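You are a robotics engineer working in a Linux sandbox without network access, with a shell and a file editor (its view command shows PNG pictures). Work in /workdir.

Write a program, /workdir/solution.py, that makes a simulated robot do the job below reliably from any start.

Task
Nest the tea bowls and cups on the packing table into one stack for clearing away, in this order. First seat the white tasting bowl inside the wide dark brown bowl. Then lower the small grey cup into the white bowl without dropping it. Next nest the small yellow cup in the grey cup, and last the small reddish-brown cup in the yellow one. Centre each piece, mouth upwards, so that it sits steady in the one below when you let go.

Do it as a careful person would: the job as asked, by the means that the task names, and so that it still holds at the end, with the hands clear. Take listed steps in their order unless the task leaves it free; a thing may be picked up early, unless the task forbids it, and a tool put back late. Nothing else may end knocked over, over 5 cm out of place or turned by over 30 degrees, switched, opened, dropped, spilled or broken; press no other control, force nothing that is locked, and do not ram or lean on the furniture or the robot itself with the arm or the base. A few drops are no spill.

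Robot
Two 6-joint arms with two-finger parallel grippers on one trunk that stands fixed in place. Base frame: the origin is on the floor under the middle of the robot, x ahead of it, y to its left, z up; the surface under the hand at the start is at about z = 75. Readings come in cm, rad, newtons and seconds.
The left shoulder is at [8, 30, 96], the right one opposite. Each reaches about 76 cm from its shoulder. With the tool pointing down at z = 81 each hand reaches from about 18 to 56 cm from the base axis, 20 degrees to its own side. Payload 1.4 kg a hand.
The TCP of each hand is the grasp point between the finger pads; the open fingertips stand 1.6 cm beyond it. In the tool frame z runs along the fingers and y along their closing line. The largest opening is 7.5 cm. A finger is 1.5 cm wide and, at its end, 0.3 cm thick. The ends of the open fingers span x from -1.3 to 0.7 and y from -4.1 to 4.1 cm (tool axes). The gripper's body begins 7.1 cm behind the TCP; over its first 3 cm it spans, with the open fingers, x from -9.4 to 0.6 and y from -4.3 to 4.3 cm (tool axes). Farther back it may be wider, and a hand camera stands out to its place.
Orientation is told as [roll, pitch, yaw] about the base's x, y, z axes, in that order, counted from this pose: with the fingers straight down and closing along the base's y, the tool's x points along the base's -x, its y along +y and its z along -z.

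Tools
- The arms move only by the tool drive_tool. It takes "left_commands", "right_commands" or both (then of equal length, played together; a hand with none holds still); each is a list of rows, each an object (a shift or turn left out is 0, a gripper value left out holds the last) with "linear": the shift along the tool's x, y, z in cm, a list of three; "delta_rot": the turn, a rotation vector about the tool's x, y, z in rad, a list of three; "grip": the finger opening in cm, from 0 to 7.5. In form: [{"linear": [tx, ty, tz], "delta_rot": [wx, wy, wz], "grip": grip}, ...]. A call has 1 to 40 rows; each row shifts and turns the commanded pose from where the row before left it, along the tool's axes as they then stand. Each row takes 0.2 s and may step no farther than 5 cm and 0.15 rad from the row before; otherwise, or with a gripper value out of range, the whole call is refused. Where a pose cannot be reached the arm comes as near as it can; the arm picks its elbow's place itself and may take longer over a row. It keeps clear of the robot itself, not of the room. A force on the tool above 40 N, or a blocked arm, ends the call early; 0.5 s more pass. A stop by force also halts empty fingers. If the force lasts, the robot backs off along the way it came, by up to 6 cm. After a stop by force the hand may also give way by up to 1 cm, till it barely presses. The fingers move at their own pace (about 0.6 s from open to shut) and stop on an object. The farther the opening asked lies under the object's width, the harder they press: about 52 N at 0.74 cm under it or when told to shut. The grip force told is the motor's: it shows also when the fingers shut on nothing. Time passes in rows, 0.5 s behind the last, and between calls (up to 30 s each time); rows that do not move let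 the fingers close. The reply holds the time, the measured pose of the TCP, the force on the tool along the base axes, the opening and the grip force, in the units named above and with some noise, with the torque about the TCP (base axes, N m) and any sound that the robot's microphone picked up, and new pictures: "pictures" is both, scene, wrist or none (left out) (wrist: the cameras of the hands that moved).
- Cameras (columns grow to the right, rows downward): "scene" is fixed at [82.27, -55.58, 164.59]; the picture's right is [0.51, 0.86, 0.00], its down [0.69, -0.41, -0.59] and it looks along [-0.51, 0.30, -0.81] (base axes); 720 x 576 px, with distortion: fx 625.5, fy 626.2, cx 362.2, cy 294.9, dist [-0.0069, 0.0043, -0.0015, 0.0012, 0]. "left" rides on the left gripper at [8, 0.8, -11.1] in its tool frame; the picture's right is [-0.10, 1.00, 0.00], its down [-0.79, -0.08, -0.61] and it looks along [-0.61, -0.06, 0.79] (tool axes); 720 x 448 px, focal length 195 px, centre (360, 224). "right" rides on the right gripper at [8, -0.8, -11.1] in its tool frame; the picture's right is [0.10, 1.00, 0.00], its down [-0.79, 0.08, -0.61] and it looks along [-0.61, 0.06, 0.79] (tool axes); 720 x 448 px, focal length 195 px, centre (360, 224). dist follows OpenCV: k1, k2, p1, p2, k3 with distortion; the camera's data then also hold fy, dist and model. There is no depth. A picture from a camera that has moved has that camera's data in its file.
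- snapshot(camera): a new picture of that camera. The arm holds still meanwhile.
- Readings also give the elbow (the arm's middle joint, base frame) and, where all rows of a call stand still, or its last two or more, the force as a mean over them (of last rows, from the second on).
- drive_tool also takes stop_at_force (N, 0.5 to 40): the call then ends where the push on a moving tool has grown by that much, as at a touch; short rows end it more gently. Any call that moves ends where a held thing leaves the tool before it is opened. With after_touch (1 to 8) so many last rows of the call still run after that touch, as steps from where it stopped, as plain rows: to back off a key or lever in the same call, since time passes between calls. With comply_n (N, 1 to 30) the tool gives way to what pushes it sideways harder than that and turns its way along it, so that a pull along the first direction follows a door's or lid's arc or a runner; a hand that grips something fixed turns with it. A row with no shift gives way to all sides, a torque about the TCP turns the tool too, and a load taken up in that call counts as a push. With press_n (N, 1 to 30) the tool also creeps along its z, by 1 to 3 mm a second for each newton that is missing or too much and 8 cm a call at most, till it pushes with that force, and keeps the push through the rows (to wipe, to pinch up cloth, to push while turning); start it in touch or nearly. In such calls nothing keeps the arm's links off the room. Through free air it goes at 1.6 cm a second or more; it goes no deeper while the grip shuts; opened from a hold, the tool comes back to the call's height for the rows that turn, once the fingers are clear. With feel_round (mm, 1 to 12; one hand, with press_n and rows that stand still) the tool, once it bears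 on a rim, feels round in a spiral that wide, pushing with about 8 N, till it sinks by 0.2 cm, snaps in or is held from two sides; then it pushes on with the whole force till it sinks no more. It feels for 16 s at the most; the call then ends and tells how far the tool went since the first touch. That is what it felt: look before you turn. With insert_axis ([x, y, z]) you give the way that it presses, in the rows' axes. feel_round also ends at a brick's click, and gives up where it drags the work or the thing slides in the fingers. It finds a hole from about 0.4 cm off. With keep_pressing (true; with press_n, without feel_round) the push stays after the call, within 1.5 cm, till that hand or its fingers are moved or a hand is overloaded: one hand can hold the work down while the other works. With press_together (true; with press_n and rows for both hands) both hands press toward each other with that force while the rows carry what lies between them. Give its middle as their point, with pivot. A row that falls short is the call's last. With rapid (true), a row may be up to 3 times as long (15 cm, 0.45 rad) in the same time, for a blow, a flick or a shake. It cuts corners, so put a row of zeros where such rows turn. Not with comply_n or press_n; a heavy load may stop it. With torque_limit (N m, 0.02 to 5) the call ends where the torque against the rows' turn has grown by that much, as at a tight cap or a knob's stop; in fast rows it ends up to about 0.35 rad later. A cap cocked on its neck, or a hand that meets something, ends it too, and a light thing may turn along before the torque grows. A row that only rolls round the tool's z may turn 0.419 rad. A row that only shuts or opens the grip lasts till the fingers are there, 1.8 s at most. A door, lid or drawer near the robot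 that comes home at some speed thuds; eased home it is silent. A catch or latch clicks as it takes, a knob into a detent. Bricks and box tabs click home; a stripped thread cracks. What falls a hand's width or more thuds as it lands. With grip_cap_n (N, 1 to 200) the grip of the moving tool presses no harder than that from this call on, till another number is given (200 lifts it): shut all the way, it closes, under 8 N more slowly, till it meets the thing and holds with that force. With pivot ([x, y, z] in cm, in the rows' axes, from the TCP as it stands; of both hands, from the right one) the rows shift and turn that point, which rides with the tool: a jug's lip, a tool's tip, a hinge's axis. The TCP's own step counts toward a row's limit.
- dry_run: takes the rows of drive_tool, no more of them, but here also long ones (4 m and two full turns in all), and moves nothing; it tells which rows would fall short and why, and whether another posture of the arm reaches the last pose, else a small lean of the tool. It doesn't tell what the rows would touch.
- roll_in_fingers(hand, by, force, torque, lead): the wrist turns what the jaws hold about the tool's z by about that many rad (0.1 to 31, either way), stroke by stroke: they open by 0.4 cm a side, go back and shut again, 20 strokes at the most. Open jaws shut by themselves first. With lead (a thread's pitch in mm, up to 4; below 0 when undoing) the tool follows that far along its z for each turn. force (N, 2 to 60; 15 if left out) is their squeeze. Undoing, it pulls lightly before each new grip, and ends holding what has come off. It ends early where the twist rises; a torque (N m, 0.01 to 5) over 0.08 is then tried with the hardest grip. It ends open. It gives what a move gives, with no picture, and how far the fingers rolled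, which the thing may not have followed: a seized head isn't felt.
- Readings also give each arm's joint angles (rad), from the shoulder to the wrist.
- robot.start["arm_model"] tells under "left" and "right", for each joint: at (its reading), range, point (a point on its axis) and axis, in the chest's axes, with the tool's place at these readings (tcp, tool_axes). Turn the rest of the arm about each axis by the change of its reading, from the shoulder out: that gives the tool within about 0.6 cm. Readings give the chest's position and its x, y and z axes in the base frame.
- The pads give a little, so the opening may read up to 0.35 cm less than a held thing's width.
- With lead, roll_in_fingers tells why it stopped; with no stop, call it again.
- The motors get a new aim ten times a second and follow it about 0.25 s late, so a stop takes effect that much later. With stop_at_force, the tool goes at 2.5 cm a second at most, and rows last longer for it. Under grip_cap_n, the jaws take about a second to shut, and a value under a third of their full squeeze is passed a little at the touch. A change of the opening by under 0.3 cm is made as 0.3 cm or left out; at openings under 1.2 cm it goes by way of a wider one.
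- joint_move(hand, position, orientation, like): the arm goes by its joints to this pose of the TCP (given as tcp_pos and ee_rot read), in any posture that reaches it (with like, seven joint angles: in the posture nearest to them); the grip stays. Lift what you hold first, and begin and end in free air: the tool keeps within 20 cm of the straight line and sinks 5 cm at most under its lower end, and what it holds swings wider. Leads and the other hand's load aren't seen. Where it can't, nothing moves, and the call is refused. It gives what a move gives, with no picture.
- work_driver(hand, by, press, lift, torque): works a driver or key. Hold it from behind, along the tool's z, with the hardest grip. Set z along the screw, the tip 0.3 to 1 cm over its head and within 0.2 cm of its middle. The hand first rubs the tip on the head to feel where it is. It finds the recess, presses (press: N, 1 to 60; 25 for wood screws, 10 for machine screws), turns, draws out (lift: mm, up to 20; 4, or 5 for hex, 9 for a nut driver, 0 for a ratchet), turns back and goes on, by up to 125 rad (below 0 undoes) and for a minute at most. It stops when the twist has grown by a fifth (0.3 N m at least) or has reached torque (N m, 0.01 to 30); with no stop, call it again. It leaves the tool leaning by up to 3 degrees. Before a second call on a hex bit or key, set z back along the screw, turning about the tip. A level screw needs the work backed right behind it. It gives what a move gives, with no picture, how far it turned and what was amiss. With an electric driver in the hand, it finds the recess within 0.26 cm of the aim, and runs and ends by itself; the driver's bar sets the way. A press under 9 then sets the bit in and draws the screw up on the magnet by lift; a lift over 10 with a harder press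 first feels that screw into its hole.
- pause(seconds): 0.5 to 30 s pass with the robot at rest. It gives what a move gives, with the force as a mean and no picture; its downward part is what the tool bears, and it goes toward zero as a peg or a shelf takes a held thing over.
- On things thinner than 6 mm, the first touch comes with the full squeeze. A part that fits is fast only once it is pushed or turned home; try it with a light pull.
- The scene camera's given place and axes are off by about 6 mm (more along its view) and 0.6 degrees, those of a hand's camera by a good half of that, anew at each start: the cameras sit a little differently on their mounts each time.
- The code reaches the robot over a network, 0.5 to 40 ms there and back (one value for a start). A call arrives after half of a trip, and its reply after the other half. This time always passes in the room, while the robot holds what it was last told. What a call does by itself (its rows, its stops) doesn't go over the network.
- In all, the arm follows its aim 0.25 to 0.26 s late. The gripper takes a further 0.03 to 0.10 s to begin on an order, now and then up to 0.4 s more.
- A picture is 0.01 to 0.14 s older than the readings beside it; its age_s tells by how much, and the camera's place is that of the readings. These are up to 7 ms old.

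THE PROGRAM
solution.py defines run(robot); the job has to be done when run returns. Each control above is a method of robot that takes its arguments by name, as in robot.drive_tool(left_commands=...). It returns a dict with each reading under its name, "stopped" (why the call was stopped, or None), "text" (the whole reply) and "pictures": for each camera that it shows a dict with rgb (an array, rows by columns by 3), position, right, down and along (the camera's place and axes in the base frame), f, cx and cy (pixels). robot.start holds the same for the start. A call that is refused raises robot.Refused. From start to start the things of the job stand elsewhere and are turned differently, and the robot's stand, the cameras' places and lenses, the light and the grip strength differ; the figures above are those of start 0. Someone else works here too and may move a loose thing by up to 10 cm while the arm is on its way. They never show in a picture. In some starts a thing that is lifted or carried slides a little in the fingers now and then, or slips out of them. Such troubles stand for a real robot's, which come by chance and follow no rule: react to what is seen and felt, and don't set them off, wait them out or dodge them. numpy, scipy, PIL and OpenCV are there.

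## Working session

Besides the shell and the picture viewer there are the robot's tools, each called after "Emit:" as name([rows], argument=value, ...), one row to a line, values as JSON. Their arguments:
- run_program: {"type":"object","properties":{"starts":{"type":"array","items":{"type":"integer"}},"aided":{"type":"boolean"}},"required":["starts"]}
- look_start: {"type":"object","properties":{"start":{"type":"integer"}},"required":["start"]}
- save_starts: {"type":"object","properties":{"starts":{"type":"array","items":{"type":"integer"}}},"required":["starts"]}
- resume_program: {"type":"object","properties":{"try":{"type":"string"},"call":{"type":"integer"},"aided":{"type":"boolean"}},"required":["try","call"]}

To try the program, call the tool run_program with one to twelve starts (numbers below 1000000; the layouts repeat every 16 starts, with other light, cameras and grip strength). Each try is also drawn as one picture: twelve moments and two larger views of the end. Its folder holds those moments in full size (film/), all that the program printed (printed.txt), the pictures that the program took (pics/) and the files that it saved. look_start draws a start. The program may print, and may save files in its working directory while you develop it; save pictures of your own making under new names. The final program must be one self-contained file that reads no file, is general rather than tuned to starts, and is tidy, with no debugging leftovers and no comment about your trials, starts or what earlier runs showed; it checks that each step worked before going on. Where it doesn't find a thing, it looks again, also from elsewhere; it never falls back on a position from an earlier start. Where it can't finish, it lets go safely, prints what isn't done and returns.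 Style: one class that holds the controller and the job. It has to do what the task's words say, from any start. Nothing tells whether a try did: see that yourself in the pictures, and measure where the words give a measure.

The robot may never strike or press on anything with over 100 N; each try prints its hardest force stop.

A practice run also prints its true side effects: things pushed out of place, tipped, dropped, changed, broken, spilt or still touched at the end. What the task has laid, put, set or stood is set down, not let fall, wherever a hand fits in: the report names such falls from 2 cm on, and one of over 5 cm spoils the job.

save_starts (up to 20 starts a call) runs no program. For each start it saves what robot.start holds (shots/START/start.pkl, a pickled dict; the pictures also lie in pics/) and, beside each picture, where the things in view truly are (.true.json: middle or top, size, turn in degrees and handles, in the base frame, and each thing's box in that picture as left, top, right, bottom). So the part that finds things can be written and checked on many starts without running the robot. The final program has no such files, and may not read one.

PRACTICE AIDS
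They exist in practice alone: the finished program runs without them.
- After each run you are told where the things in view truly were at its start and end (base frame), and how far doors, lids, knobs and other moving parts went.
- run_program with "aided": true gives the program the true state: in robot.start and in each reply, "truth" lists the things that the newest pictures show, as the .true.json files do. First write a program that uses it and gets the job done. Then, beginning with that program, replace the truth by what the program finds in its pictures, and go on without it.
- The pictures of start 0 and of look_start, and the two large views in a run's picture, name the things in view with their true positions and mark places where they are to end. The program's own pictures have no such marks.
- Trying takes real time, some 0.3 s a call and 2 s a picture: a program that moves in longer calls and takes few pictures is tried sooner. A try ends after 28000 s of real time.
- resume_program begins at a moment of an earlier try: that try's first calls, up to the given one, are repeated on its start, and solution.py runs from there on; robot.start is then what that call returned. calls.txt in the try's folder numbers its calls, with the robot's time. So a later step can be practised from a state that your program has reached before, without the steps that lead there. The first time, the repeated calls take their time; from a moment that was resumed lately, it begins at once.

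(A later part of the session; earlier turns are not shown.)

```bash
cd /workdir && cp dev/main.py solution.py && awk 'length>100' solution.py | wc -l && wc -l solution.py && cat solution.py | head -420
```

```text
0
818 solution.py
"""Nests the tea bowls and cups into one stack with the right arm.

Every piece is held from inside: the fingers enter its mouth and spread against the wall, so
nothing has to fit between it and its neighbours or the piece that it goes into. The pieces are
found by their glaze and their round rims, and the hand camera measures them at each approach.
Lengths are in cm, angles in rad.
"""
from types import SimpleNamespace

import cv2
import numpy as np
from scipy.optimize import minimize
from scipy.spatial.transform import Rotation

UP = np.array([0.0, 0.0, 1.0])
TOOL_DOWN = np.diag([-1.0, 1.0, -1.0])
FINGERTIPS = np.array([-0.05, 0.0, 1.6])    # middle between the fingertips, tool frame
TABLE_Z = 75.0
CLEAR_Z = 84.5                              # what travels stays above the tea things
WORK_MIDDLE, WORK_SPAN = np.array([50.0, -32.0]), 40.0
GRIP_LEAN = np.radians(17)                  # at this lean the wedge-shaped fingers stand upright
MAX_LEAN = np.radians(50)
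LEAST_BEND = 0.7                            # a straighter elbow follows its aim badly
JOINT_LAG = np.array([3.7, 11, 0, 6, 5, 4, 2.5]) / 1000     # how far friction holds a joint back
JOINT_DROOP = np.array([0, 6.5, 0, 3.5, 5.5, 0, 0]) / 1000  # how far a load of weight 1 pulls it
STILL = [{"linear": [0, 0, 0]}] * 2

# radius, lip: of the rim's centre line and of the rim's own section. step: how far the nested rim
# lies above the one beneath. depth: how far the fingers enter. enter, holds, spread: the openings
# for going in, between which a wall is held, and that is asked for to hold it. weight: relative
# to the white bowl's.
# Tones are log brightness, log red/green and log blue/green, less those of the table.
CUP = dict(radius=2.78, lip=0.22, height=3.4, foot=1.9, depth=1.35, enter=1.6, holds=(2.6, 4.8),
           spread=5.2, weight=0.5)
PIECES = {
    "brown": SimpleNamespace(label="brown bowl", radius=6.6, lip=0.2, height=6.2, foot=4.0,
                             lip_tone=(-1.15, 0.18, 0.0), inner_tone=(-1.3, 0.17, 0.03)),
    "white": SimpleNamespace(label="white bowl", radius=3.75, lip=0.3, height=4.7, foot=2.6,
                             depth=1.6, enter=3.2, holds=(4.3, 6.6), spread=7.0, weight=1.0,
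                             step=-1.0, lip_tone=(0.25, -0.09, 0.165),
                             inner_tone=(-0.28, -0.05, 0.13)),
    "grey": SimpleNamespace(label="grey cup", step=-0.7, **CUP,
                            lip_tone=(0.03, -0.11, 0.19), inner_tone=(-0.57, -0.125, 0.215)),
    "yellow": SimpleNamespace(label="yellow cup", step=2.0, **CUP,
                              lip_tone=(0.11, -0.06, 0.015), inner_tone=(-0.44, -0.035, -0.085)),
    "red": SimpleNamespace(label="reddish-brown cup", step=2.0, **CUP,
                           lip_tone=(-0.54, 0.33, 0.0), inner_tone=(-1.36, 0.51, -0.1)),
}
ORDER = ["brown", "white", "grey", "yellow", "red"]
BOWL = ORDER[0]

# Sections of a finger: distance from its tip, front edge, back edge, thickness.
FINGER = [(0.0, 0.53, -0.62, 0.27), (2.5, 0.73, -2.6, 0.55), (6.0, 1.0, -5.5, 2.0),
          (6.1, 1.0, -9.5, 2.4), (9.0, 1.0, -9.5, 2.4)]


def turn(vector):
    return cv2.Rodrigues(np.asarray(vector, float))[0]


def turn_of(matrix):
    return Rotation.from_matrix(matrix).as_rotvec()


def unit(vectors):
    return vectors / np.linalg.norm(vectors, axis=-1, keepdims=True)


def tilt(normal):
    return np.arccos(np.clip(normal[2], -1, 1))


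def align(source, target):
    """The smallest turn that takes one unit vector into another."""
    axis = np.cross(source, target)
    size = np.linalg.norm(axis)
    return turn(axis * np.arctan2(size, source @ target) / max(size, 1e-9))


def apart(a, b):
    """Level distance between two points."""
    return np.linalg.norm((a - b)[:2])


def rim_at(centre, normal=UP):
    return SimpleNamespace(centre=centre, normal=normal)


def spokes(normal, count):
    """Unit vectors all round an axis."""
    first = unit(np.cross([0, 1.0, 0], normal))
    angle = np.arange(count) * 2 * np.pi / count
    return np.outer(np.cos(angle), first) + np.outer(np.sin(angle), np.cross(normal, first))


def project(view, points):
    local = (points - view.place) @ view.axes
    depth = np.maximum(local[..., 2], 0.5)
    x, y = local[..., 0] / depth, local[..., 1] / depth
    if view.dist is not None:
        k1, k2, p1, p2, k3 = view.dist
        r2 = np.minimum(x * x + y * y, 1.0)
        gain = 1 + r2 * (k1 + r2 * (k2 + r2 * k3))
        x, y = (x * gain + 2 * p1 * x * y + p2 * (r2 + 2 * x * x),
                y * gain + p1 * (r2 + 2 * y * y) + 2 * p2 * x * y)
    return np.stack([x, y], -1) * view.focal + view.middle


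def sample(image, pixels, how=cv2.INTER_LINEAR):
    pixels = pixels.astype(np.float32)
    return cv2.remap(image, pixels[..., 0], pixels[..., 1], how)


class Nester:
    def __init__(self, robot):
        self.robot = robot
        model, chest = robot.start["arm_model"]["right"], np.array(robot.start["chest position"])
        self.model_joints, self.joint_ranges = np.array(model["at"]), np.array(model["range"])
        self.joint_points, self.joint_axes = model["point"] + chest, np.array(model["axis"])
        self.model_tcp = model["tcp"] + chest
        self.model_tool = Rotation.from_matrix(np.array(model["tool_axes"]).T).as_matrix()
        self.read(robot.start)
        self.aim = self.tcp, self.tool
        pictures = robot.start["pictures"]
        self.mount_axes = self.tool.T @ self.camera_axes(pictures["right"])
        self.mount = self.mount_told = self.tool.T @ (pictures["right"]["position"] - self.tcp)
        self.table_tones = {camera: self.table_tone(self.make_view(pictures[camera]))
                            for camera in ("scene", "right")}
        self.sag, self.sag_doubt, self.sag_lean = np.zeros(3), 0.08, GRIP_LEAN
        self.rims = {}      # where each piece was last seen
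        self.homes = {}     # where each piece was first taken up
        self.load = None    # the held piece: its name, and its rim's centre and normal in the tool
        self.nested = [BOWL]
        self.top = rim_at(np.zeros(3))      # the stack's top rim, counted from the brown bowl's

    # ------------------------------------------------------------------ pictures

    def make_view(self, picture, place=None, axes=None):
        """A picture with its camera, its colours and a mask of the usable pixels."""
        rgb = picture["rgb"].astype(np.float32)
        lab = cv2.cvtColor(rgb / 255, cv2.COLOR_RGB2Lab) * np.float32([1, 1.5, 1.5])
        log = np.log(cv2.GaussianBlur(rgb, (0, 0), 0.6) + 8)
        mask = np.zeros(rgb.shape[:2], np.uint8)
        mask[3:-3, 3:-3] = 255
        return SimpleNamespace(
            place=np.array(picture["position"]) if place is None else place,
            axes=self.camera_axes(picture) if axes is None else axes,
            focal=np.array([picture["f"], picture.get("fy", picture["f"])]),
            middle=np.array([picture["cx"], picture["cy"]]), dist=picture.get("dist"),
            lab=cv2.GaussianBlur(lab, (0, 0), 0.6), mask=mask, rgb=rgb,
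            tone=np.dstack([log.mean(2), log[..., 0] - log[..., 1], log[..., 2] - log[..., 1]]))

    @staticmethod
    def camera_axes(picture):
        return np.array([picture["right"], picture["down"], picture["along"]]).T

    @staticmethod
    def hide(view, points):
        """Takes the outline of a convex body out of the usable pixels."""
        pixels = np.clip(project(view, points), -3000, 3000).round().astype(np.int32)
        hull = cv2.convexHull(pixels)
        cv2.fillConvexPoly(view.mask, hull, 0)
        cv2.polylines(view.mask, [hull], True, 0, 5)

    @staticmethod
    def table_tone(view, known=None):
        """The table's tone, which tells light and colour cast; a known one picks out its pixels."""
        x, y = np.meshgrid(np.arange(-15, 15, 0.5), np.arange(-30, 30, 0.5))
        pixels = project(view, np.dstack([x, y, 0 * x]) + np.r_[WORK_MIDDLE, TABLE_Z])
        overexposed = sample(view.rgb, pixels).max(2) > 250
        tones = sample(view.tone, pixels)[(sample(view.mask, pixels) > 250) & ~overexposed]
        if known is not None:
            tones = tones[abs(tones[:, 1] - known[1]) < 0.06]
            if len(tones) < 50:
                return known
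        tones = tones[tones[:, 0] >= np.percentile(tones[:, 0], 40)]
        return np.median(tones[tones[:, 2] <= np.percentile(tones[:, 2], 75)], 0)

    def scene_view(self, picture):
        view = self.make_view(picture)
        view.tone -= self.table_tone(view, self.table_tones["scene"])
        return view

    def hand_view(self, picture):
        """A hand camera's view, with its true mounting and the arm's sag allowed for."""
        tool = Rotation.from_matrix(self.camera_axes(picture) @ self.mount_axes.T).as_matrix()
        tcp = picture["position"] - tool @ self.mount_told
        tool = self.sag_at(tcp) @ tool
        view = self.make_view(picture, tcp + tool @ self.mount, tool @ self.mount_axes)
        view.tcp, view.tool = tcp, tool
        bodies = [[[x, y, z] for x in (0.7, -9.5) for y in (-5.5, 5.5) for z in (-6.8, -14)]]
        for side in (-1, 1):
            for sections in zip(FINGER, FINGER[1:]):
                bodies.append([[x, side * (self.opening / 2 + y), FINGERTIPS[2] - u]
                               for u, front, back, thick in sections
                               for x in (front, back) for y in (0, thick)])
        for body in bodies:
            self.hide(view, tcp + np.array(body) @ tool.T)
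        view.tone -= self.table_tone(view, self.table_tones["right"])
        return view

    def snapshot(self, camera):
        return self.robot.snapshot(camera=camera)["pictures"][camera]

    def look(self):
        """A view from the hand; a held piece is measured in it and then masked out."""
        view = self.hand_view(self.snapshot("right"))
        if self.holding():
            self.measure_load(view)
            self.hide_load(view)
        return view

    def calibrate(self, pictures):
        """Finds where the hand camera sits from the dark fingers' outline in these pictures."""
        bright = np.max([picture["rgb"].max(2) for picture in pictures], 0).astype(np.float32)
        bright = cv2.GaussianBlur(bright, (0, 0), 0.6)
        camera = self.make_view(pictures[0], self.mount_told, self.mount_axes)
        u = np.linspace(0.4, 2.4, 12)
        front, back, thick = (np.interp(u, np.array(FINGER)[:, 0], column)
                              for column in np.array(FINGER).T[1:])
        half, tip = self.opening / 2, FINGERTIPS[2]
        points, outward = [], []
        for side in (-1, 1):
            inside = project(camera, np.array([0, side * (half + 0.1), 0.2]))
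            end = [[FINGER[0][1], side * (half + y), tip] for y in np.linspace(0.08, 0.19, 4)]
            for edge in (np.c_[front, side * (half + thick), tip - u],
                         np.c_[back, np.full(len(u), side * half), tip - u], np.array(end)):
                pixels = project(camera, edge)
                across = unit(pixels[-1] - pixels[0])[::-1] * [1, -1]
                points += list(edge)
                outward += [across * np.sign(across @ (pixels.mean(0) - inside))] * len(edge)
        points, outward = np.array(points), np.array(outward)

        def cost(shift, width):
            pixels = project(camera, points - self.mount_axes @ shift)
            pairs = np.stack([pixels - width * outward, pixels + width * outward], 1)
            return -np.diff(sample(bright, pairs, cv2.INTER_CUBIC)).mean() / 150

        steps = np.arange(-1, 1.01, 0.1)
        shift = min((np.array([a, b, c]) for a in steps for b in steps for c in steps[::5]),
                    key=lambda s: cost(s, 2))
        for width in (1.5, 0.7):
            simplex = shift + np.vstack([np.zeros(3), np.diag([0.05, 0.05, 0.2])])
            shift = minimize(cost, shift, args=(width,), method="Nelder-Mead",
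                             options=dict(initial_simplex=simplex, xatol=0.003, fatol=1e-4)).x
        if cost(shift, 1.5) < -0.25:
            self.mount = self.mount_told + self.mount_axes @ shift

    # ------------------------------------------------------------------ rims

    @staticmethod
    def tone_error(tones, wanted, shade=0.0):
        """How unlike the wanted tone these are; they may be darker by shade."""
        error = tones - np.array(wanted)
        error[..., 0] -= np.clip(error[..., 0], -shade, 0)
        return ((error / ([0.3, 0.04, 0.04] + 0.13 * np.abs(wanted))) ** 2).sum(-1)

    @staticmethod
    def lip_rings(piece):
        """Radii just inside the lip, on it and just outside it."""
        return piece.radius + np.array([-piece.lip - 0.25, 0, piece.lip + 0.2])

    @staticmethod
    def lip_contrast(name, inside, on, outside):
        """A pale lip stands out on both sides; the dark bowl's does so only from its background."""
        inward, outward = (on - inside)[..., 0], outside - on
        if name == BOWL:
            return np.tanh(np.maximum(outward[..., 0], 0) / 20) - np.tanh(abs(inward) / 20)
        return np.tanh(np.linalg.norm(outward, axis=-1) / 20) + np.tanh(inward / 12)

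    def candidates(self, view, name, centre, normal, span):
        """Places in the rim's plane where a lip of the piece's size and tones shows, best first."""
        piece, cell = PIECES[name], 0.1 if span < 8 else 0.2
        margin, half = int((piece.radius + 1) / cell), int(span / cell)
        steps = np.arange(-half - margin, half + margin + 1) * cell
        first, second = spokes(normal, 4)[:2]
        plane = centre + steps[:, None, None] * first + steps[None, :, None] * second
        pixels = project(view, plane)
        seen, lab, tones = (sample(image, pixels) for image in (view.mask, view.lab, view.tone))
        lip, inner = (np.exp(-self.tone_error(tones, wanted) / 2)
                      for wanted in (piece.lip_tone, piece.inner_tone))

        def at(image, offset):
            i, j = margin + np.round(offset / cell).astype(int)
            return image[i:i + 2 * half + 1, j:j + 2 * half + 1]

        score, count = 0.0, 0.0
        for out in spokes(normal, 36) @ np.array([first, second]).T:
            on = piece.radius * out
            contrast = self.lip_contrast(name, *(at(lab, r * out) for r in self.lip_rings(piece)))
            usable = at(seen, on) > 250
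            score = score + usable * (contrast + 0.5 * at(lip, on) + 0.5 * at(inner, 0.7 * on))
            count = count + usable
        score = (score / np.maximum(count, 18)).astype(np.float32)
        peaks = (score == cv2.dilate(score, np.ones((7, 7), np.uint8))) & (score > 0.4)
        return at(plane, np.zeros(2))[peaks][np.argsort(-score[peaks])]

    @staticmethod
    def lip_outline(view, piece, centre, normal):
        """Pixels of a rim's outer, then inner edge, and how far each lies at the back."""
        out = spokes(normal, 90)
        line = centre + piece.radius * out
        ray = unit(line - view.place)
        across = unit(np.cross(np.cross(normal, out), ray))
        across *= piece.lip * np.sign((across * out).sum(1))[:, None]
        backward = np.arctan2((ray * out).sum(1), -ray @ normal)
        return project(view, np.vstack([line + across, line - across])), backward

    def fit_rim(self, view, name, guess, centre, normal, doubt):
        """Fits a rim, from a guess on, to its outer edge at the back and its inner one in front.

        centre and normal are what is expected; doubt is how far it may differ from them
        (sideways, in height, in tilt).
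        """
        piece, state = PIECES[name], np.r_[guess - centre, 0, 0]
        prior = np.diag(1 / np.array(doubt)[[0, 0, 1, 2, 2]] ** 2)

        def pose(x):
            return centre + x[:3], turn([x[3], x[4], 0]) @ normal

        for width in (5, 4, 3, 2.5, 2, 2):
            pixels, backward = self.lip_outline(view, piece, *pose(state))
            count = len(backward)
            loops = pixels.reshape(2, count, 2)
            along = unit((np.roll(loops, -1, 1) - np.roll(loops, 1, 1)).reshape(-1, 2) + 1e-9)
            out = along[:, ::-1] * [1, -1]
            out *= np.sign(((pixels - pixels.mean(0)) * out).sum(1))[:, None]
            steps = np.arange(-width - 1, width + 1.01, 0.25)
            line = pixels[:, None] + steps[:, None] * out[:, None]
            profile = np.mean([sample(view.lab, line + k * along[:, None], cv2.INTER_CUBIC)
                               for k in (-1.2, 0, 1.2)], 0)
            change, steps = profile[:, 4:] - profile[:, :-4], steps[3:-3]
            edge = np.linalg.norm(change, axis=2)
            if name == BOWL:
                use = np.r_[backward > 0, 0.5 * (backward < -0.15)]
            else:
                edge[count:] = np.maximum(change[count:, :, 0], 0)
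                use = np.r_[np.where(backward > -0.2, 1, 0.15), backward < -0.15]
            whole = max(use.sum(), 1)
            use = use * (sample(view.mask, pixels[:, None])[:, 0] > 250)
            peak = (edge[:, 1:-1] >= edge[:, :-2]) & (edge[:, 1:-1] > edge[:, 2:])
            nearness = np.exp(-0.72 * (steps / width) ** 2)
            best = np.argmax(np.sqrt(edge[:, 1:-1]) * peak * nearness, 1)
            rows = np.arange(2 * count)
            a, b, c = (edge[rows, best + k] for k in range(3))
            offset = steps[best] + 0.125 * np.clip((c - a) / np.maximum(2 * b - a - c, 1e-6), -1, 1)
            weight = use * peak[rows, best] * np.tanh(b / 4) ** 2
            slope = np.array([
                ((self.lip_outline(view, piece, *pose(state + 1e-3 * d))[0] - pixels) * out).sum(1)
                for d in np.eye(5)]).T / 1e-3
            step = np.zeros(5)
            for scale in width / np.array([2, 3, 5, 5]):
                robust = weight / (1 + ((offset - slope @ step) / scale) ** 2) ** 2
                step = np.linalg.solve(slope.T @ (slope * robust[:, None]) + prior,
                                       slope.T @ (robust * offset) - prior @ state)
            state += step
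        agreeing = (weight * (abs(offset - slope @ step) < 0.7)).sum()
        found, axis = pose(state)
        return SimpleNamespace(centre=found, normal=axis, seen=use.sum() / whole,
                               match=agreeing / max(use.sum(), 1), surprise=state @ prior @ state)

    def rate(self, view, name, rim, shade):
        """Adds to a fitted rim how sure it is the piece's, and its rank among other fits.

        The brown bowl is told by its lip alone, since other pieces come to stand inside it.
        """
        piece = PIECES[name]
        radii = np.r_[self.lip_rings(piece), piece.radius * np.array([0.55, 0.65, 0.75])]
        pixels = project(view, rim.centre + radii[:, None, None] * spokes(rim.normal, 72))
        seen, tones = sample(view.mask, pixels) > 250, sample(view.tone, pixels)
        rim.quality = rim.rank = 0.0
        if rim.seen > 0.25 and seen[1].sum() > 8:
            glaze = self.tone_error(np.median(tones[1][seen[1]], 0), piece.lip_tone, shade)
            if seen[3:].sum() > 8 and name != BOWL:
                glaze += self.tone_error(np.median(tones[3:][seen[3:]], 0), piece.inner_tone, shade)
            contrast = self.lip_contrast(name, *sample(view.lab, pixels[:3]))[seen[1]].mean()
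            rim.quality = rim.match - 0.03 * glaze
            rim.rank = (rim.quality + 0.5 * contrast) * rim.seen ** 0.3 - 0.01 * rim.surprise
        return rim

    def detect(self, view, name, centre, doubt, normal=UP):
        """The piece's rim near where it is expected, or None."""
        span, height_doubt = max(doubt[0], 0.5), doubt[1]
        tracking = span <= 2    # then the piece is under the hand, in its shadow
        middles = [centre] if tracking else self.candidates(view, name, centre, normal, span)[:4]
        guesses = [centre] if tracking else []
        for middle in middles:
            ray = unit(middle - view.place)
            for height in (0, -height_doubt, height_doubt):
                shifted = middle + height * ray / min(ray @ normal, -0.3)
                guesses += list(self.candidates(view, name, shifted, normal, min(span, 2))[:2])
        shade, least = (0.8, 0.42) if tracking else (0.0, 0.5)
        rims = [self.rate(view, name, self.fit_rim(view, name, guess, centre, normal, doubt), shade)
                for guess in guesses]
        return max((rim for rim in rims if rim.quality > least), key=lambda r: r.rank, default=None)

    def detect_released(self, view, name, last, span, height_doubt):
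        """The rim of a piece that has left the fingers and so may lie aslant, or None."""
        rims = []
        for slant, count in ((0, 1), (0.28, 6), (0.55, 10)):
            normals = [turn(slant * axis) @ last.normal for axis in spokes(last.normal, count)]
            rims += [self.detect(view, name, last.centre, (span, height_doubt, 0.1), normal)
                     for normal in normals]
            best = max(filter(None, rims), key=lambda rim: rim.rank, default=None)
            if best and best.quality > 0.65:
                break
        return best

    # ------------------------------------------------------------------ arm

    def read(self, reply):
        self.tcp = np.array(reply["right_tcp_pos"])
        self.tool = Rotation.from_euler("xyz", reply["right_ee_rot"]).as_matrix() @ TOOL_DOWN
        self.joints = np.array(reply["right_joint angles"])
        self.opening = reply["right_opening"]

    def heading(self, point):
        """The turn about the vertical that takes the arm's plane through a point."""
        x, y = (point - self.joint_points[0])[:2]
        return turn(UP * np.arctan2(y, x))
```

```bash
cd /workdir && sed -n 420,820p solution.py
```

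```text
        return turn(UP * np.arctan2(y, x))

    def sag_at(self, tcp):
        """The turn from the tool as it reads to the tool as it truly hangs."""
        return turn(self.heading(tcp) @ self.sag)

    def in_room(self, point):
        """Where a point of the tool frame now is."""
        return self.tcp + self.sag_at(self.tcp) @ self.tool @ point

    def forward(self, joints):
        """The TCP, the tool's axes and the Jacobian (turns weighted by a 20 cm lever)."""
        rotation, shift, lines = np.eye(3), np.zeros(3), []
        angles = joints - self.model_joints
        for axis, point, angle in zip(self.joint_axes, self.joint_points, angles):
            lines.append((rotation @ axis, rotation @ point + shift))
            step = turn(axis * angle)
            shift, rotation = shift + rotation @ (point - step @ point), rotation @ step
        tcp = rotation @ self.model_tcp + shift
        axes, points = np.array(lines).transpose(1, 0, 2)
        jacobian = np.vstack([np.cross(axes, tcp - points).T, 20 * axes.T])
        return tcp, rotation @ self.model_tool, jacobian

    def posture(self, tcp, tool):
        """The joints' angles for a pose, with the elbow bent and all off their stops, or None."""
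        low, high = (self.joint_ranges + [0.05, -0.05]).T
        low[3] = LEAST_BEND
        joints = self.joints
        for _ in range(40):
            place, axes, jacobian = self.forward(joints)
            error = np.r_[tcp - place, 20 * turn_of(tool @ axes.T)]
            if np.linalg.norm(error) < 0.01:
                return joints
            step = np.linalg.solve(jacobian.T @ jacobian + 0.2 * np.eye(7), jacobian.T @ error)
            joints = np.clip(joints + step / max(1, abs(step).max() / 0.4), low, high)
        return None

    def carried(self):
        """The point and axis that are steered, in the tool frame: the load's or the fingers'."""
        if self.load:
            return self.load.centre, self.load.normal
        return FINGERTIPS, np.array([-np.sin(GRIP_LEAN), 0, -np.cos(GRIP_LEAN)])

    def posture_for(self, target, direction=UP):
        """The posture that puts what is steered on a target, leaning out for reach, or None."""
        point, axis = self.carried()
        heading = self.heading(target)
        wanted = align(heading @ TOOL_DOWN @ axis, direction) @ heading @ TOOL_DOWN
        for lean in np.arange(0, MAX_LEAN, 0.015):
            tool = turn(-lean * heading[:, 1]) @ wanted
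            tcp = target - tool @ point
            joints = self.posture(tcp, self.sag_at(tcp).T @ tool)
            if joints is not None and tilt(-tool[:, 2]) < MAX_LEAN + tilt(direction):
                return joints
        return None

    def rows_to(self, tcp, tool, pace=4.0, length=0.0):
        """Rows that take the aim straight to a pose; over a given length they ease in and out."""
        start, axes = self.aim
        self.aim = tcp, tool
        shift, twist = tcp - start, turn_of(axes.T @ tool)
        least = max(np.linalg.norm(shift), 30 * np.linalg.norm(twist))
        shares = np.ones(1 + int(least / pace))
        if length:
            shares = np.zeros(0)
            while shares.sum() < max(least, length):
                count = np.arange(len(shares) + 1)
                shares = np.minimum(np.minimum(0.5 * 2.0 ** count, 0.15 * 2.5 ** count[::-1]), pace)
        shares /= shares.sum()
        return [{"linear": ((axes @ turn(twist * done)).T @ shift * share).tolist(),
                 "delta_rot": (twist * share).tolist()}
                for share, done in zip(shares, np.cumsum(shares) - shares)]

    def drive(self, rows):
        """Plays rows, and tells whether they ran to their end."""
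        for first in range(0, len(rows), 40):
            reply = self.robot.drive_tool(right_commands=rows[first:first + 40])
            self.read(reply)
            if reply["stopped"] or any("out of reach" in key for key in reply):
                self.aim = self.tcp, self.tool
                return False
        return True

    def set_grip(self, opening):
        self.read(self.robot.drive_tool(right_commands=[{"grip": opening}]))

    def joint_way(self, joints, tcp, tool):
        """How the joints turn, in a posture, on the straight way from here to a pose."""
        way = np.r_[tcp - self.tcp, 20 * turn_of(tool @ self.tool.T)]
        return np.linalg.pinv(self.forward(joints)[2], 1e-6) @ way

    def lead(self, way, lag):
        """How far the aim has to lead the joints to take them this way against their friction.

        A joint that stands still at a greater lag than the usual one needs that lag to go on.
        """
        sense, weight = np.tanh(way / 0.002), PIECES[self.load.name].weight if self.load else 0
        usual = sense * JOINT_LAG - weight * JOINT_DROOP
        return usual + sense * np.clip(sense * (lag - usual), 0, 0.015) * np.exp(-abs(way) / 0.1)

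    def move(self, target, direction=UP, pace=1.0, grip=None):
        """Takes up the joints' slack, takes what is steered straight to a target and rests."""
        joints = self.posture_for(target, direction)
        if joints is None:
            return False
        pose, lag = self.forward(joints)[:2], self.joint_way(self.joints, *self.aim)
        first, last = self.joint_way(self.joints, *pose), self.joint_way(joints, *pose)
        length = 0.1 + 25 * abs(np.r_[first, last]).max()
        rows = self.rows_to(*self.forward(self.joints + self.lead(first, lag))[:2])
        rows += self.rows_to(*self.forward(joints + self.lead(last, lag))[:2], pace, length)
        if grip is not None:
            rows[0]["grip"] = grip
        return self.drive(rows + STILL)

    def move_exactly(self, target, direction=UP):
        """Moves slowly to a target and makes up for any miss; tells whether it is there."""
        for _ in range(4):
            if not self.move(target, direction, 0.6):
                return False
            miss = np.linalg.norm(target - self.in_room(self.carried()[0]))
            if miss < 0.35:
                break
        return miss < 0.6

    def travel_height(self):
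        """The height of what is steered at which it clears the things on the table."""
        return CLEAR_Z + (PIECES[self.load.name].height if self.load else 1.5)

    def rise(self):
        point = self.in_room(self.carried()[0])
        if point[2] > self.travel_height() - 0.6:
            return True
        return self.move(np.r_[point[:2], self.travel_height()], pace=1.2)

    def travel(self, place, grip=None):
        """Goes up, then across to above a place."""
        return self.rise() and self.move(np.r_[place[:2], self.travel_height()],
                                         pace=2.0 if self.load else 3.0, grip=grip)

    # ------------------------------------------------------------------ finding the pieces

    @staticmethod
    def rim_height(name):
        """The height of a piece's rim when it stands on the table."""
        return TABLE_Z + PIECES[name].height - PIECES[name].lip

    def seat(self, name):
        """Where a piece's rim comes to lie when it is nested on top of the stack."""
        return self.rims[BOWL].centre + self.top.centre + UP * PIECES[name].step

    def sweep(self, view, name):
        """Looks for a piece all over the table in one view and notes where it is."""
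        heights = [self.rim_height(name)]
        if name in self.homes and BOWL in self.rims:
            heights.append(self.seat(name)[2])
        for height in heights:
            rim = self.detect(view, name, np.r_[WORK_MIDDLE, height], (WORK_SPAN, 0.5, 0.04))
            if rim:
                self.rims[name] = rim_at(np.r_[rim.centre[:2], height])
                return True
        return False

    def search(self, name):
        """Looks for a piece with both cameras, from here and then from other places."""
        for offset in (None, (-6, -14), (-6, 14), (4, 0), (-12, 0)):
            if offset:
                self.travel(WORK_MIDDLE + offset)
            if self.sweep(self.look(), name):
                return
            if self.sweep(self.scene_view(self.snapshot("scene")), name):
                return
        raise RuntimeError(f"the {PIECES[name].label} is not to be seen standing upright")

    def measure(self, view, name, span, height_doubt):
        """Measures a piece near where it was last seen.

        One that has not been handled stands level, so its seeming tilt tells the arm's sag,
        which changes as the tool leans.
        """
        last, level, lean = self.rims[name], name not in self.homes, tilt(-view.tool[:, 2])
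        sag_doubt = self.sag_doubt + 0.15 * abs(lean - self.sag_lean)
        if level:
            rim = self.detect(view, name, last.centre, (span, height_doubt, sag_doubt))
        else:
            rim = self.detect_released(view, name, last, span, height_doubt)
        if rim and level:
            righting = align(rim.normal, UP)
            self.sag = self.sag + self.heading(view.tcp).T @ turn_of(righting)
            self.sag_doubt, self.sag_lean = max(sag_doubt / 4, 0.012), lean
            rim = rim_at(view.tcp + righting @ (rim.centre - view.tcp))
            view.place = view.tcp + righting @ (view.place - view.tcp)
            view.axes, view.tool = righting @ view.axes, righting @ view.tool
        if rim:
            self.rims[name] = rim
        return rim

    def measure_top(self, view):
        """Measures how the stack's top piece lies in the brown bowl, as seen in the same view."""
        if self.nested[-1] != BOWL:
            bowl = self.rims[BOWL].centre
            rim = self.detect(view, self.nested[-1], bowl + self.top.centre, (0.8, 0.15, 0.03),
                              self.top.normal)
            if rim:
                self.top = rim_at(rim.centre - bowl, rim.normal)

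    def measure_load(self, view):
        """Measures how the held piece sits on the fingers; it may slide down them or tip."""
        load, fits = self.load, []
        depth = (load.centre - FINGERTIPS) @ load.normal
        for slide, tip in ((0, 0), (0.7, 0), (0, -0.15), (0, 0.15), (0, -0.3), (0, 0.3)):
            normal = view.tool @ turn([0, tip, 0]) @ load.normal
            expected = view.tcp + view.tool @ FINGERTIPS + (depth - slide) * normal
            rim = self.detect(view, load.name, expected, (0.12, 0.4, 0.08), normal)
            if rim:
                fits.append((rim.rank - (0.06 if slide or tip else 0), rim))
        if fits:
            rim = max(fits, key=lambda fit: fit[0])[1]
            load.centre = view.tool.T @ (rim.centre - view.tcp)
            load.normal = view.tool.T @ rim.normal

    def hide_load(self, view):
        piece = PIECES[self.load.name]
        outer = piece.radius + piece.lip
        profile = [(outer, piece.lip), (outer, -piece.lip), (0.9 * outer, -0.45 * piece.height),
                   (0.72 * outer, -0.75 * piece.height), (piece.foot, piece.lip - piece.height)]
        body = np.vstack([self.load.centre + radius * spokes(self.load.normal, 24)
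                          + height * self.load.normal for radius, height in profile])
        self.hide(view, view.tcp + body @ view.tool.T)

    def holding(self):
        """Whether the spread fingers still bear on a wall; if not, the load is taken as lost."""
        if self.load:
            name = self.load.name
            narrow, wide = PIECES[name].holds
            if not narrow < self.opening < wide:
                place = self.in_room(self.load.centre)[:2]
                self.rims[name], self.load = rim_at(np.r_[place, self.rim_height(name)]), None
        return self.load is not None

    def come_over(self, name, grip=None):
        """Goes to above a piece until it is seen where it was expected; returns that view."""
        if name not in self.rims:
            self.search(name)
        for _ in range(8):
            expected = self.rims[name].centre
            arrived = self.travel(expected, grip)
            view = self.look()
            rim = self.measure(view, name, 5.0, 0.5)
            if not rim:
                if not self.sweep(view, name):
                    self.search(name)
            elif arrived and np.linalg.norm(rim.centre - expected) < 1.2:
                return view
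        raise RuntimeError(f"the hand does not get above the {PIECES[name].label}")

    # ------------------------------------------------------------------ the job

    def prepare(self):
        """Finds the pieces and calibrates the hand camera on the way to the first of them."""
        pictures = self.robot.start["pictures"]
        scene = self.scene_view(pictures["scene"])
        for name in ORDER:
            self.sweep(scene, name)
        first = self.rims[ORDER[1]].centre[:2] if ORDER[1] in self.rims else WORK_MIDDLE
        shots = [pictures["right"]]
        self.move(np.r_[(first + self.tcp[:2]) / 2, CLEAR_Z + 8], pace=3.0)
        shots.append(self.snapshot("right"))
        self.travel(first)
        self.calibrate(shots + [self.snapshot("right")])

    def pick(self, name):
        """One try at taking a piece from inside and lifting it."""
        piece = PIECES[name]
        self.come_over(name, piece.enter)
        rim = self.rims[name]
        if not self.move(rim.centre + rim.normal * (piece.lip + 1.2), rim.normal, 1.5):
            return False
        rim = self.measure(self.look(), name, 1.0, 0.2)
        if not rim or apart(rim.centre, self.in_room(FINGERTIPS)) > 1.5:
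            return False
        if not self.move_exactly(rim.centre + rim.normal * (piece.lip - piece.depth), rim.normal):
            return False
        self.set_grip(piece.spread)
        tool = self.sag_at(self.tcp) @ self.tool
        self.homes.setdefault(name, rim.centre)
        self.load = SimpleNamespace(name=name, centre=tool.T @ (rim.centre - self.tcp),
                                    normal=tool.T @ rim.normal)
        if self.holding():
            self.rise()
        if not self.holding():
            self.set_grip(piece.enter)
        return self.holding()

    def set_down(self, seat):
        """Lowers the load straight until it sinks no more; tells whether its rim is then at seat.

        Well above the seat a halt may be only the joints' slack, so there it has to last longer.
        """
        if not self.move_exactly(seat + UP * 0.7):
            return False
        down = self.joint_way(self.joints, self.tcp - UP, self.tool)
        lag = self.joint_way(self.joints, *self.aim)
        aim, tool = self.forward(self.joints + self.lead(down, lag))[:2]
        path = []
        while self.holding():
            path.append(self.in_room(self.load.centre) - seat)
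            height = path[-1][2]
            steps = 2 if height < 0.3 else 5
            if height < -1 or (len(path) > steps and path[-1 - steps][2] - height < 0.15):
                return abs(height) < 0.8
            shift = np.r_[(path[0] - path[-1])[:2], -0.2 * len(path)]
            if not self.drive(self.rows_to(aim + shift, tool, 0.3, 0.2)):
                break
        return False

    def centre_stack(self):
        """Slides the piece in which the load stands to the middle of the brown bowl.

        The load goes a little past the middle, for the play that it has in that piece.
        """
        place = self.rims[BOWL].centre[:2] - 0.25 * unit(self.top.centre[:2])
        self.top.centre[:2] = 0
        self.move_exactly(np.r_[place, self.in_room(self.load.centre)[2]])

    def let_go(self):
        """Stops pressing on the load, so that the hand does not spring, and releases it."""
        name = self.load.name
        self.drive(self.rows_to(self.tcp, self.tool) + STILL)
        self.rims[name], self.load = rim_at(self.in_room(self.load.centre)), None
        self.set_grip(PIECES[name].enter)
        self.rise()

    def place(self, name):
        """One try at lowering the held piece into the stack, looking on the way, and letting go."""
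        piece = PIECES[name]
        self.measure_top(self.come_over(BOWL))
        clear = piece.height - piece.lip - piece.step + 1.2
        for height in np.arange(clear, 2, -2.5):
            if not (self.holding() and self.move(self.seat(name) + UP * height)):
                return False
            if not (self.measure(self.look(), BOWL, 1.0, 0.15) and self.holding()):
                return False
            if apart(self.seat(name), self.in_room(self.load.centre)) > 1.2:
                return False
        if not self.set_down(self.seat(name)):
            return False
        if piece.step < 0 and np.linalg.norm(self.top.centre[:2]) > 0.5:
            self.centre_stack()
        self.let_go()
        return True

    def seated(self, name):
        """Whether a piece sits centred, level and at the right depth on top of the stack."""
        view = self.come_over(BOWL)
        seat = self.seat(name)
        rim = self.detect_released(view, name, rim_at(seat), 1.5, 0.4)
        if not rim:
            return False
        self.rims[name] = rim
        off, proud = apart(rim.centre, seat), rim.centre[2] - seat[2]
        slant = np.degrees(tilt(rim.normal))
        print(f"The {PIECES[name].label} is {off:.1f} cm off centre, {proud:+.1f} cm above its "
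              f"seat and tilted by {slant:.0f} degrees.")
        return off < 0.7 and abs(proud) < 0.6 and slant < 7

    def nest(self, name):
        for _ in range(10):
            if (self.holding() or self.pick(name)) and self.place(name) and self.seated(name):
                rim = self.rims[name]
                self.top = rim_at(rim.centre - self.rims[BOWL].centre, rim.normal)
                self.nested.append(name)
                return
        raise RuntimeError(f"the {PIECES[name].label} could not be seated")

    def withdraw(self):
        """Stands a piece that is still held back where it came from, and takes the hand clear."""
        if self.holding():
            home = self.homes[self.load.name]
            if self.travel(home):
                self.set_down(home)
        if self.holding():
            self.let_go()
        if self.rise():
            self.move(np.r_[WORK_MIDDLE - [15, 0], CLEAR_Z + 12], pace=3.0)

    def run(self):
        try:
            self.prepare()
            for name in ORDER[1:]:
                self.nest(name)
            print("The stack is complete.")
        except (RuntimeError, self.robot.Refused) as trouble:
            left = ", ".join(PIECES[name].label for name in ORDER if name not in self.nested)
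            print(f"Stopped: {trouble}. Not nested: {left}.")
        self.withdraw()


def run(robot):
    Nester(robot).run()
```

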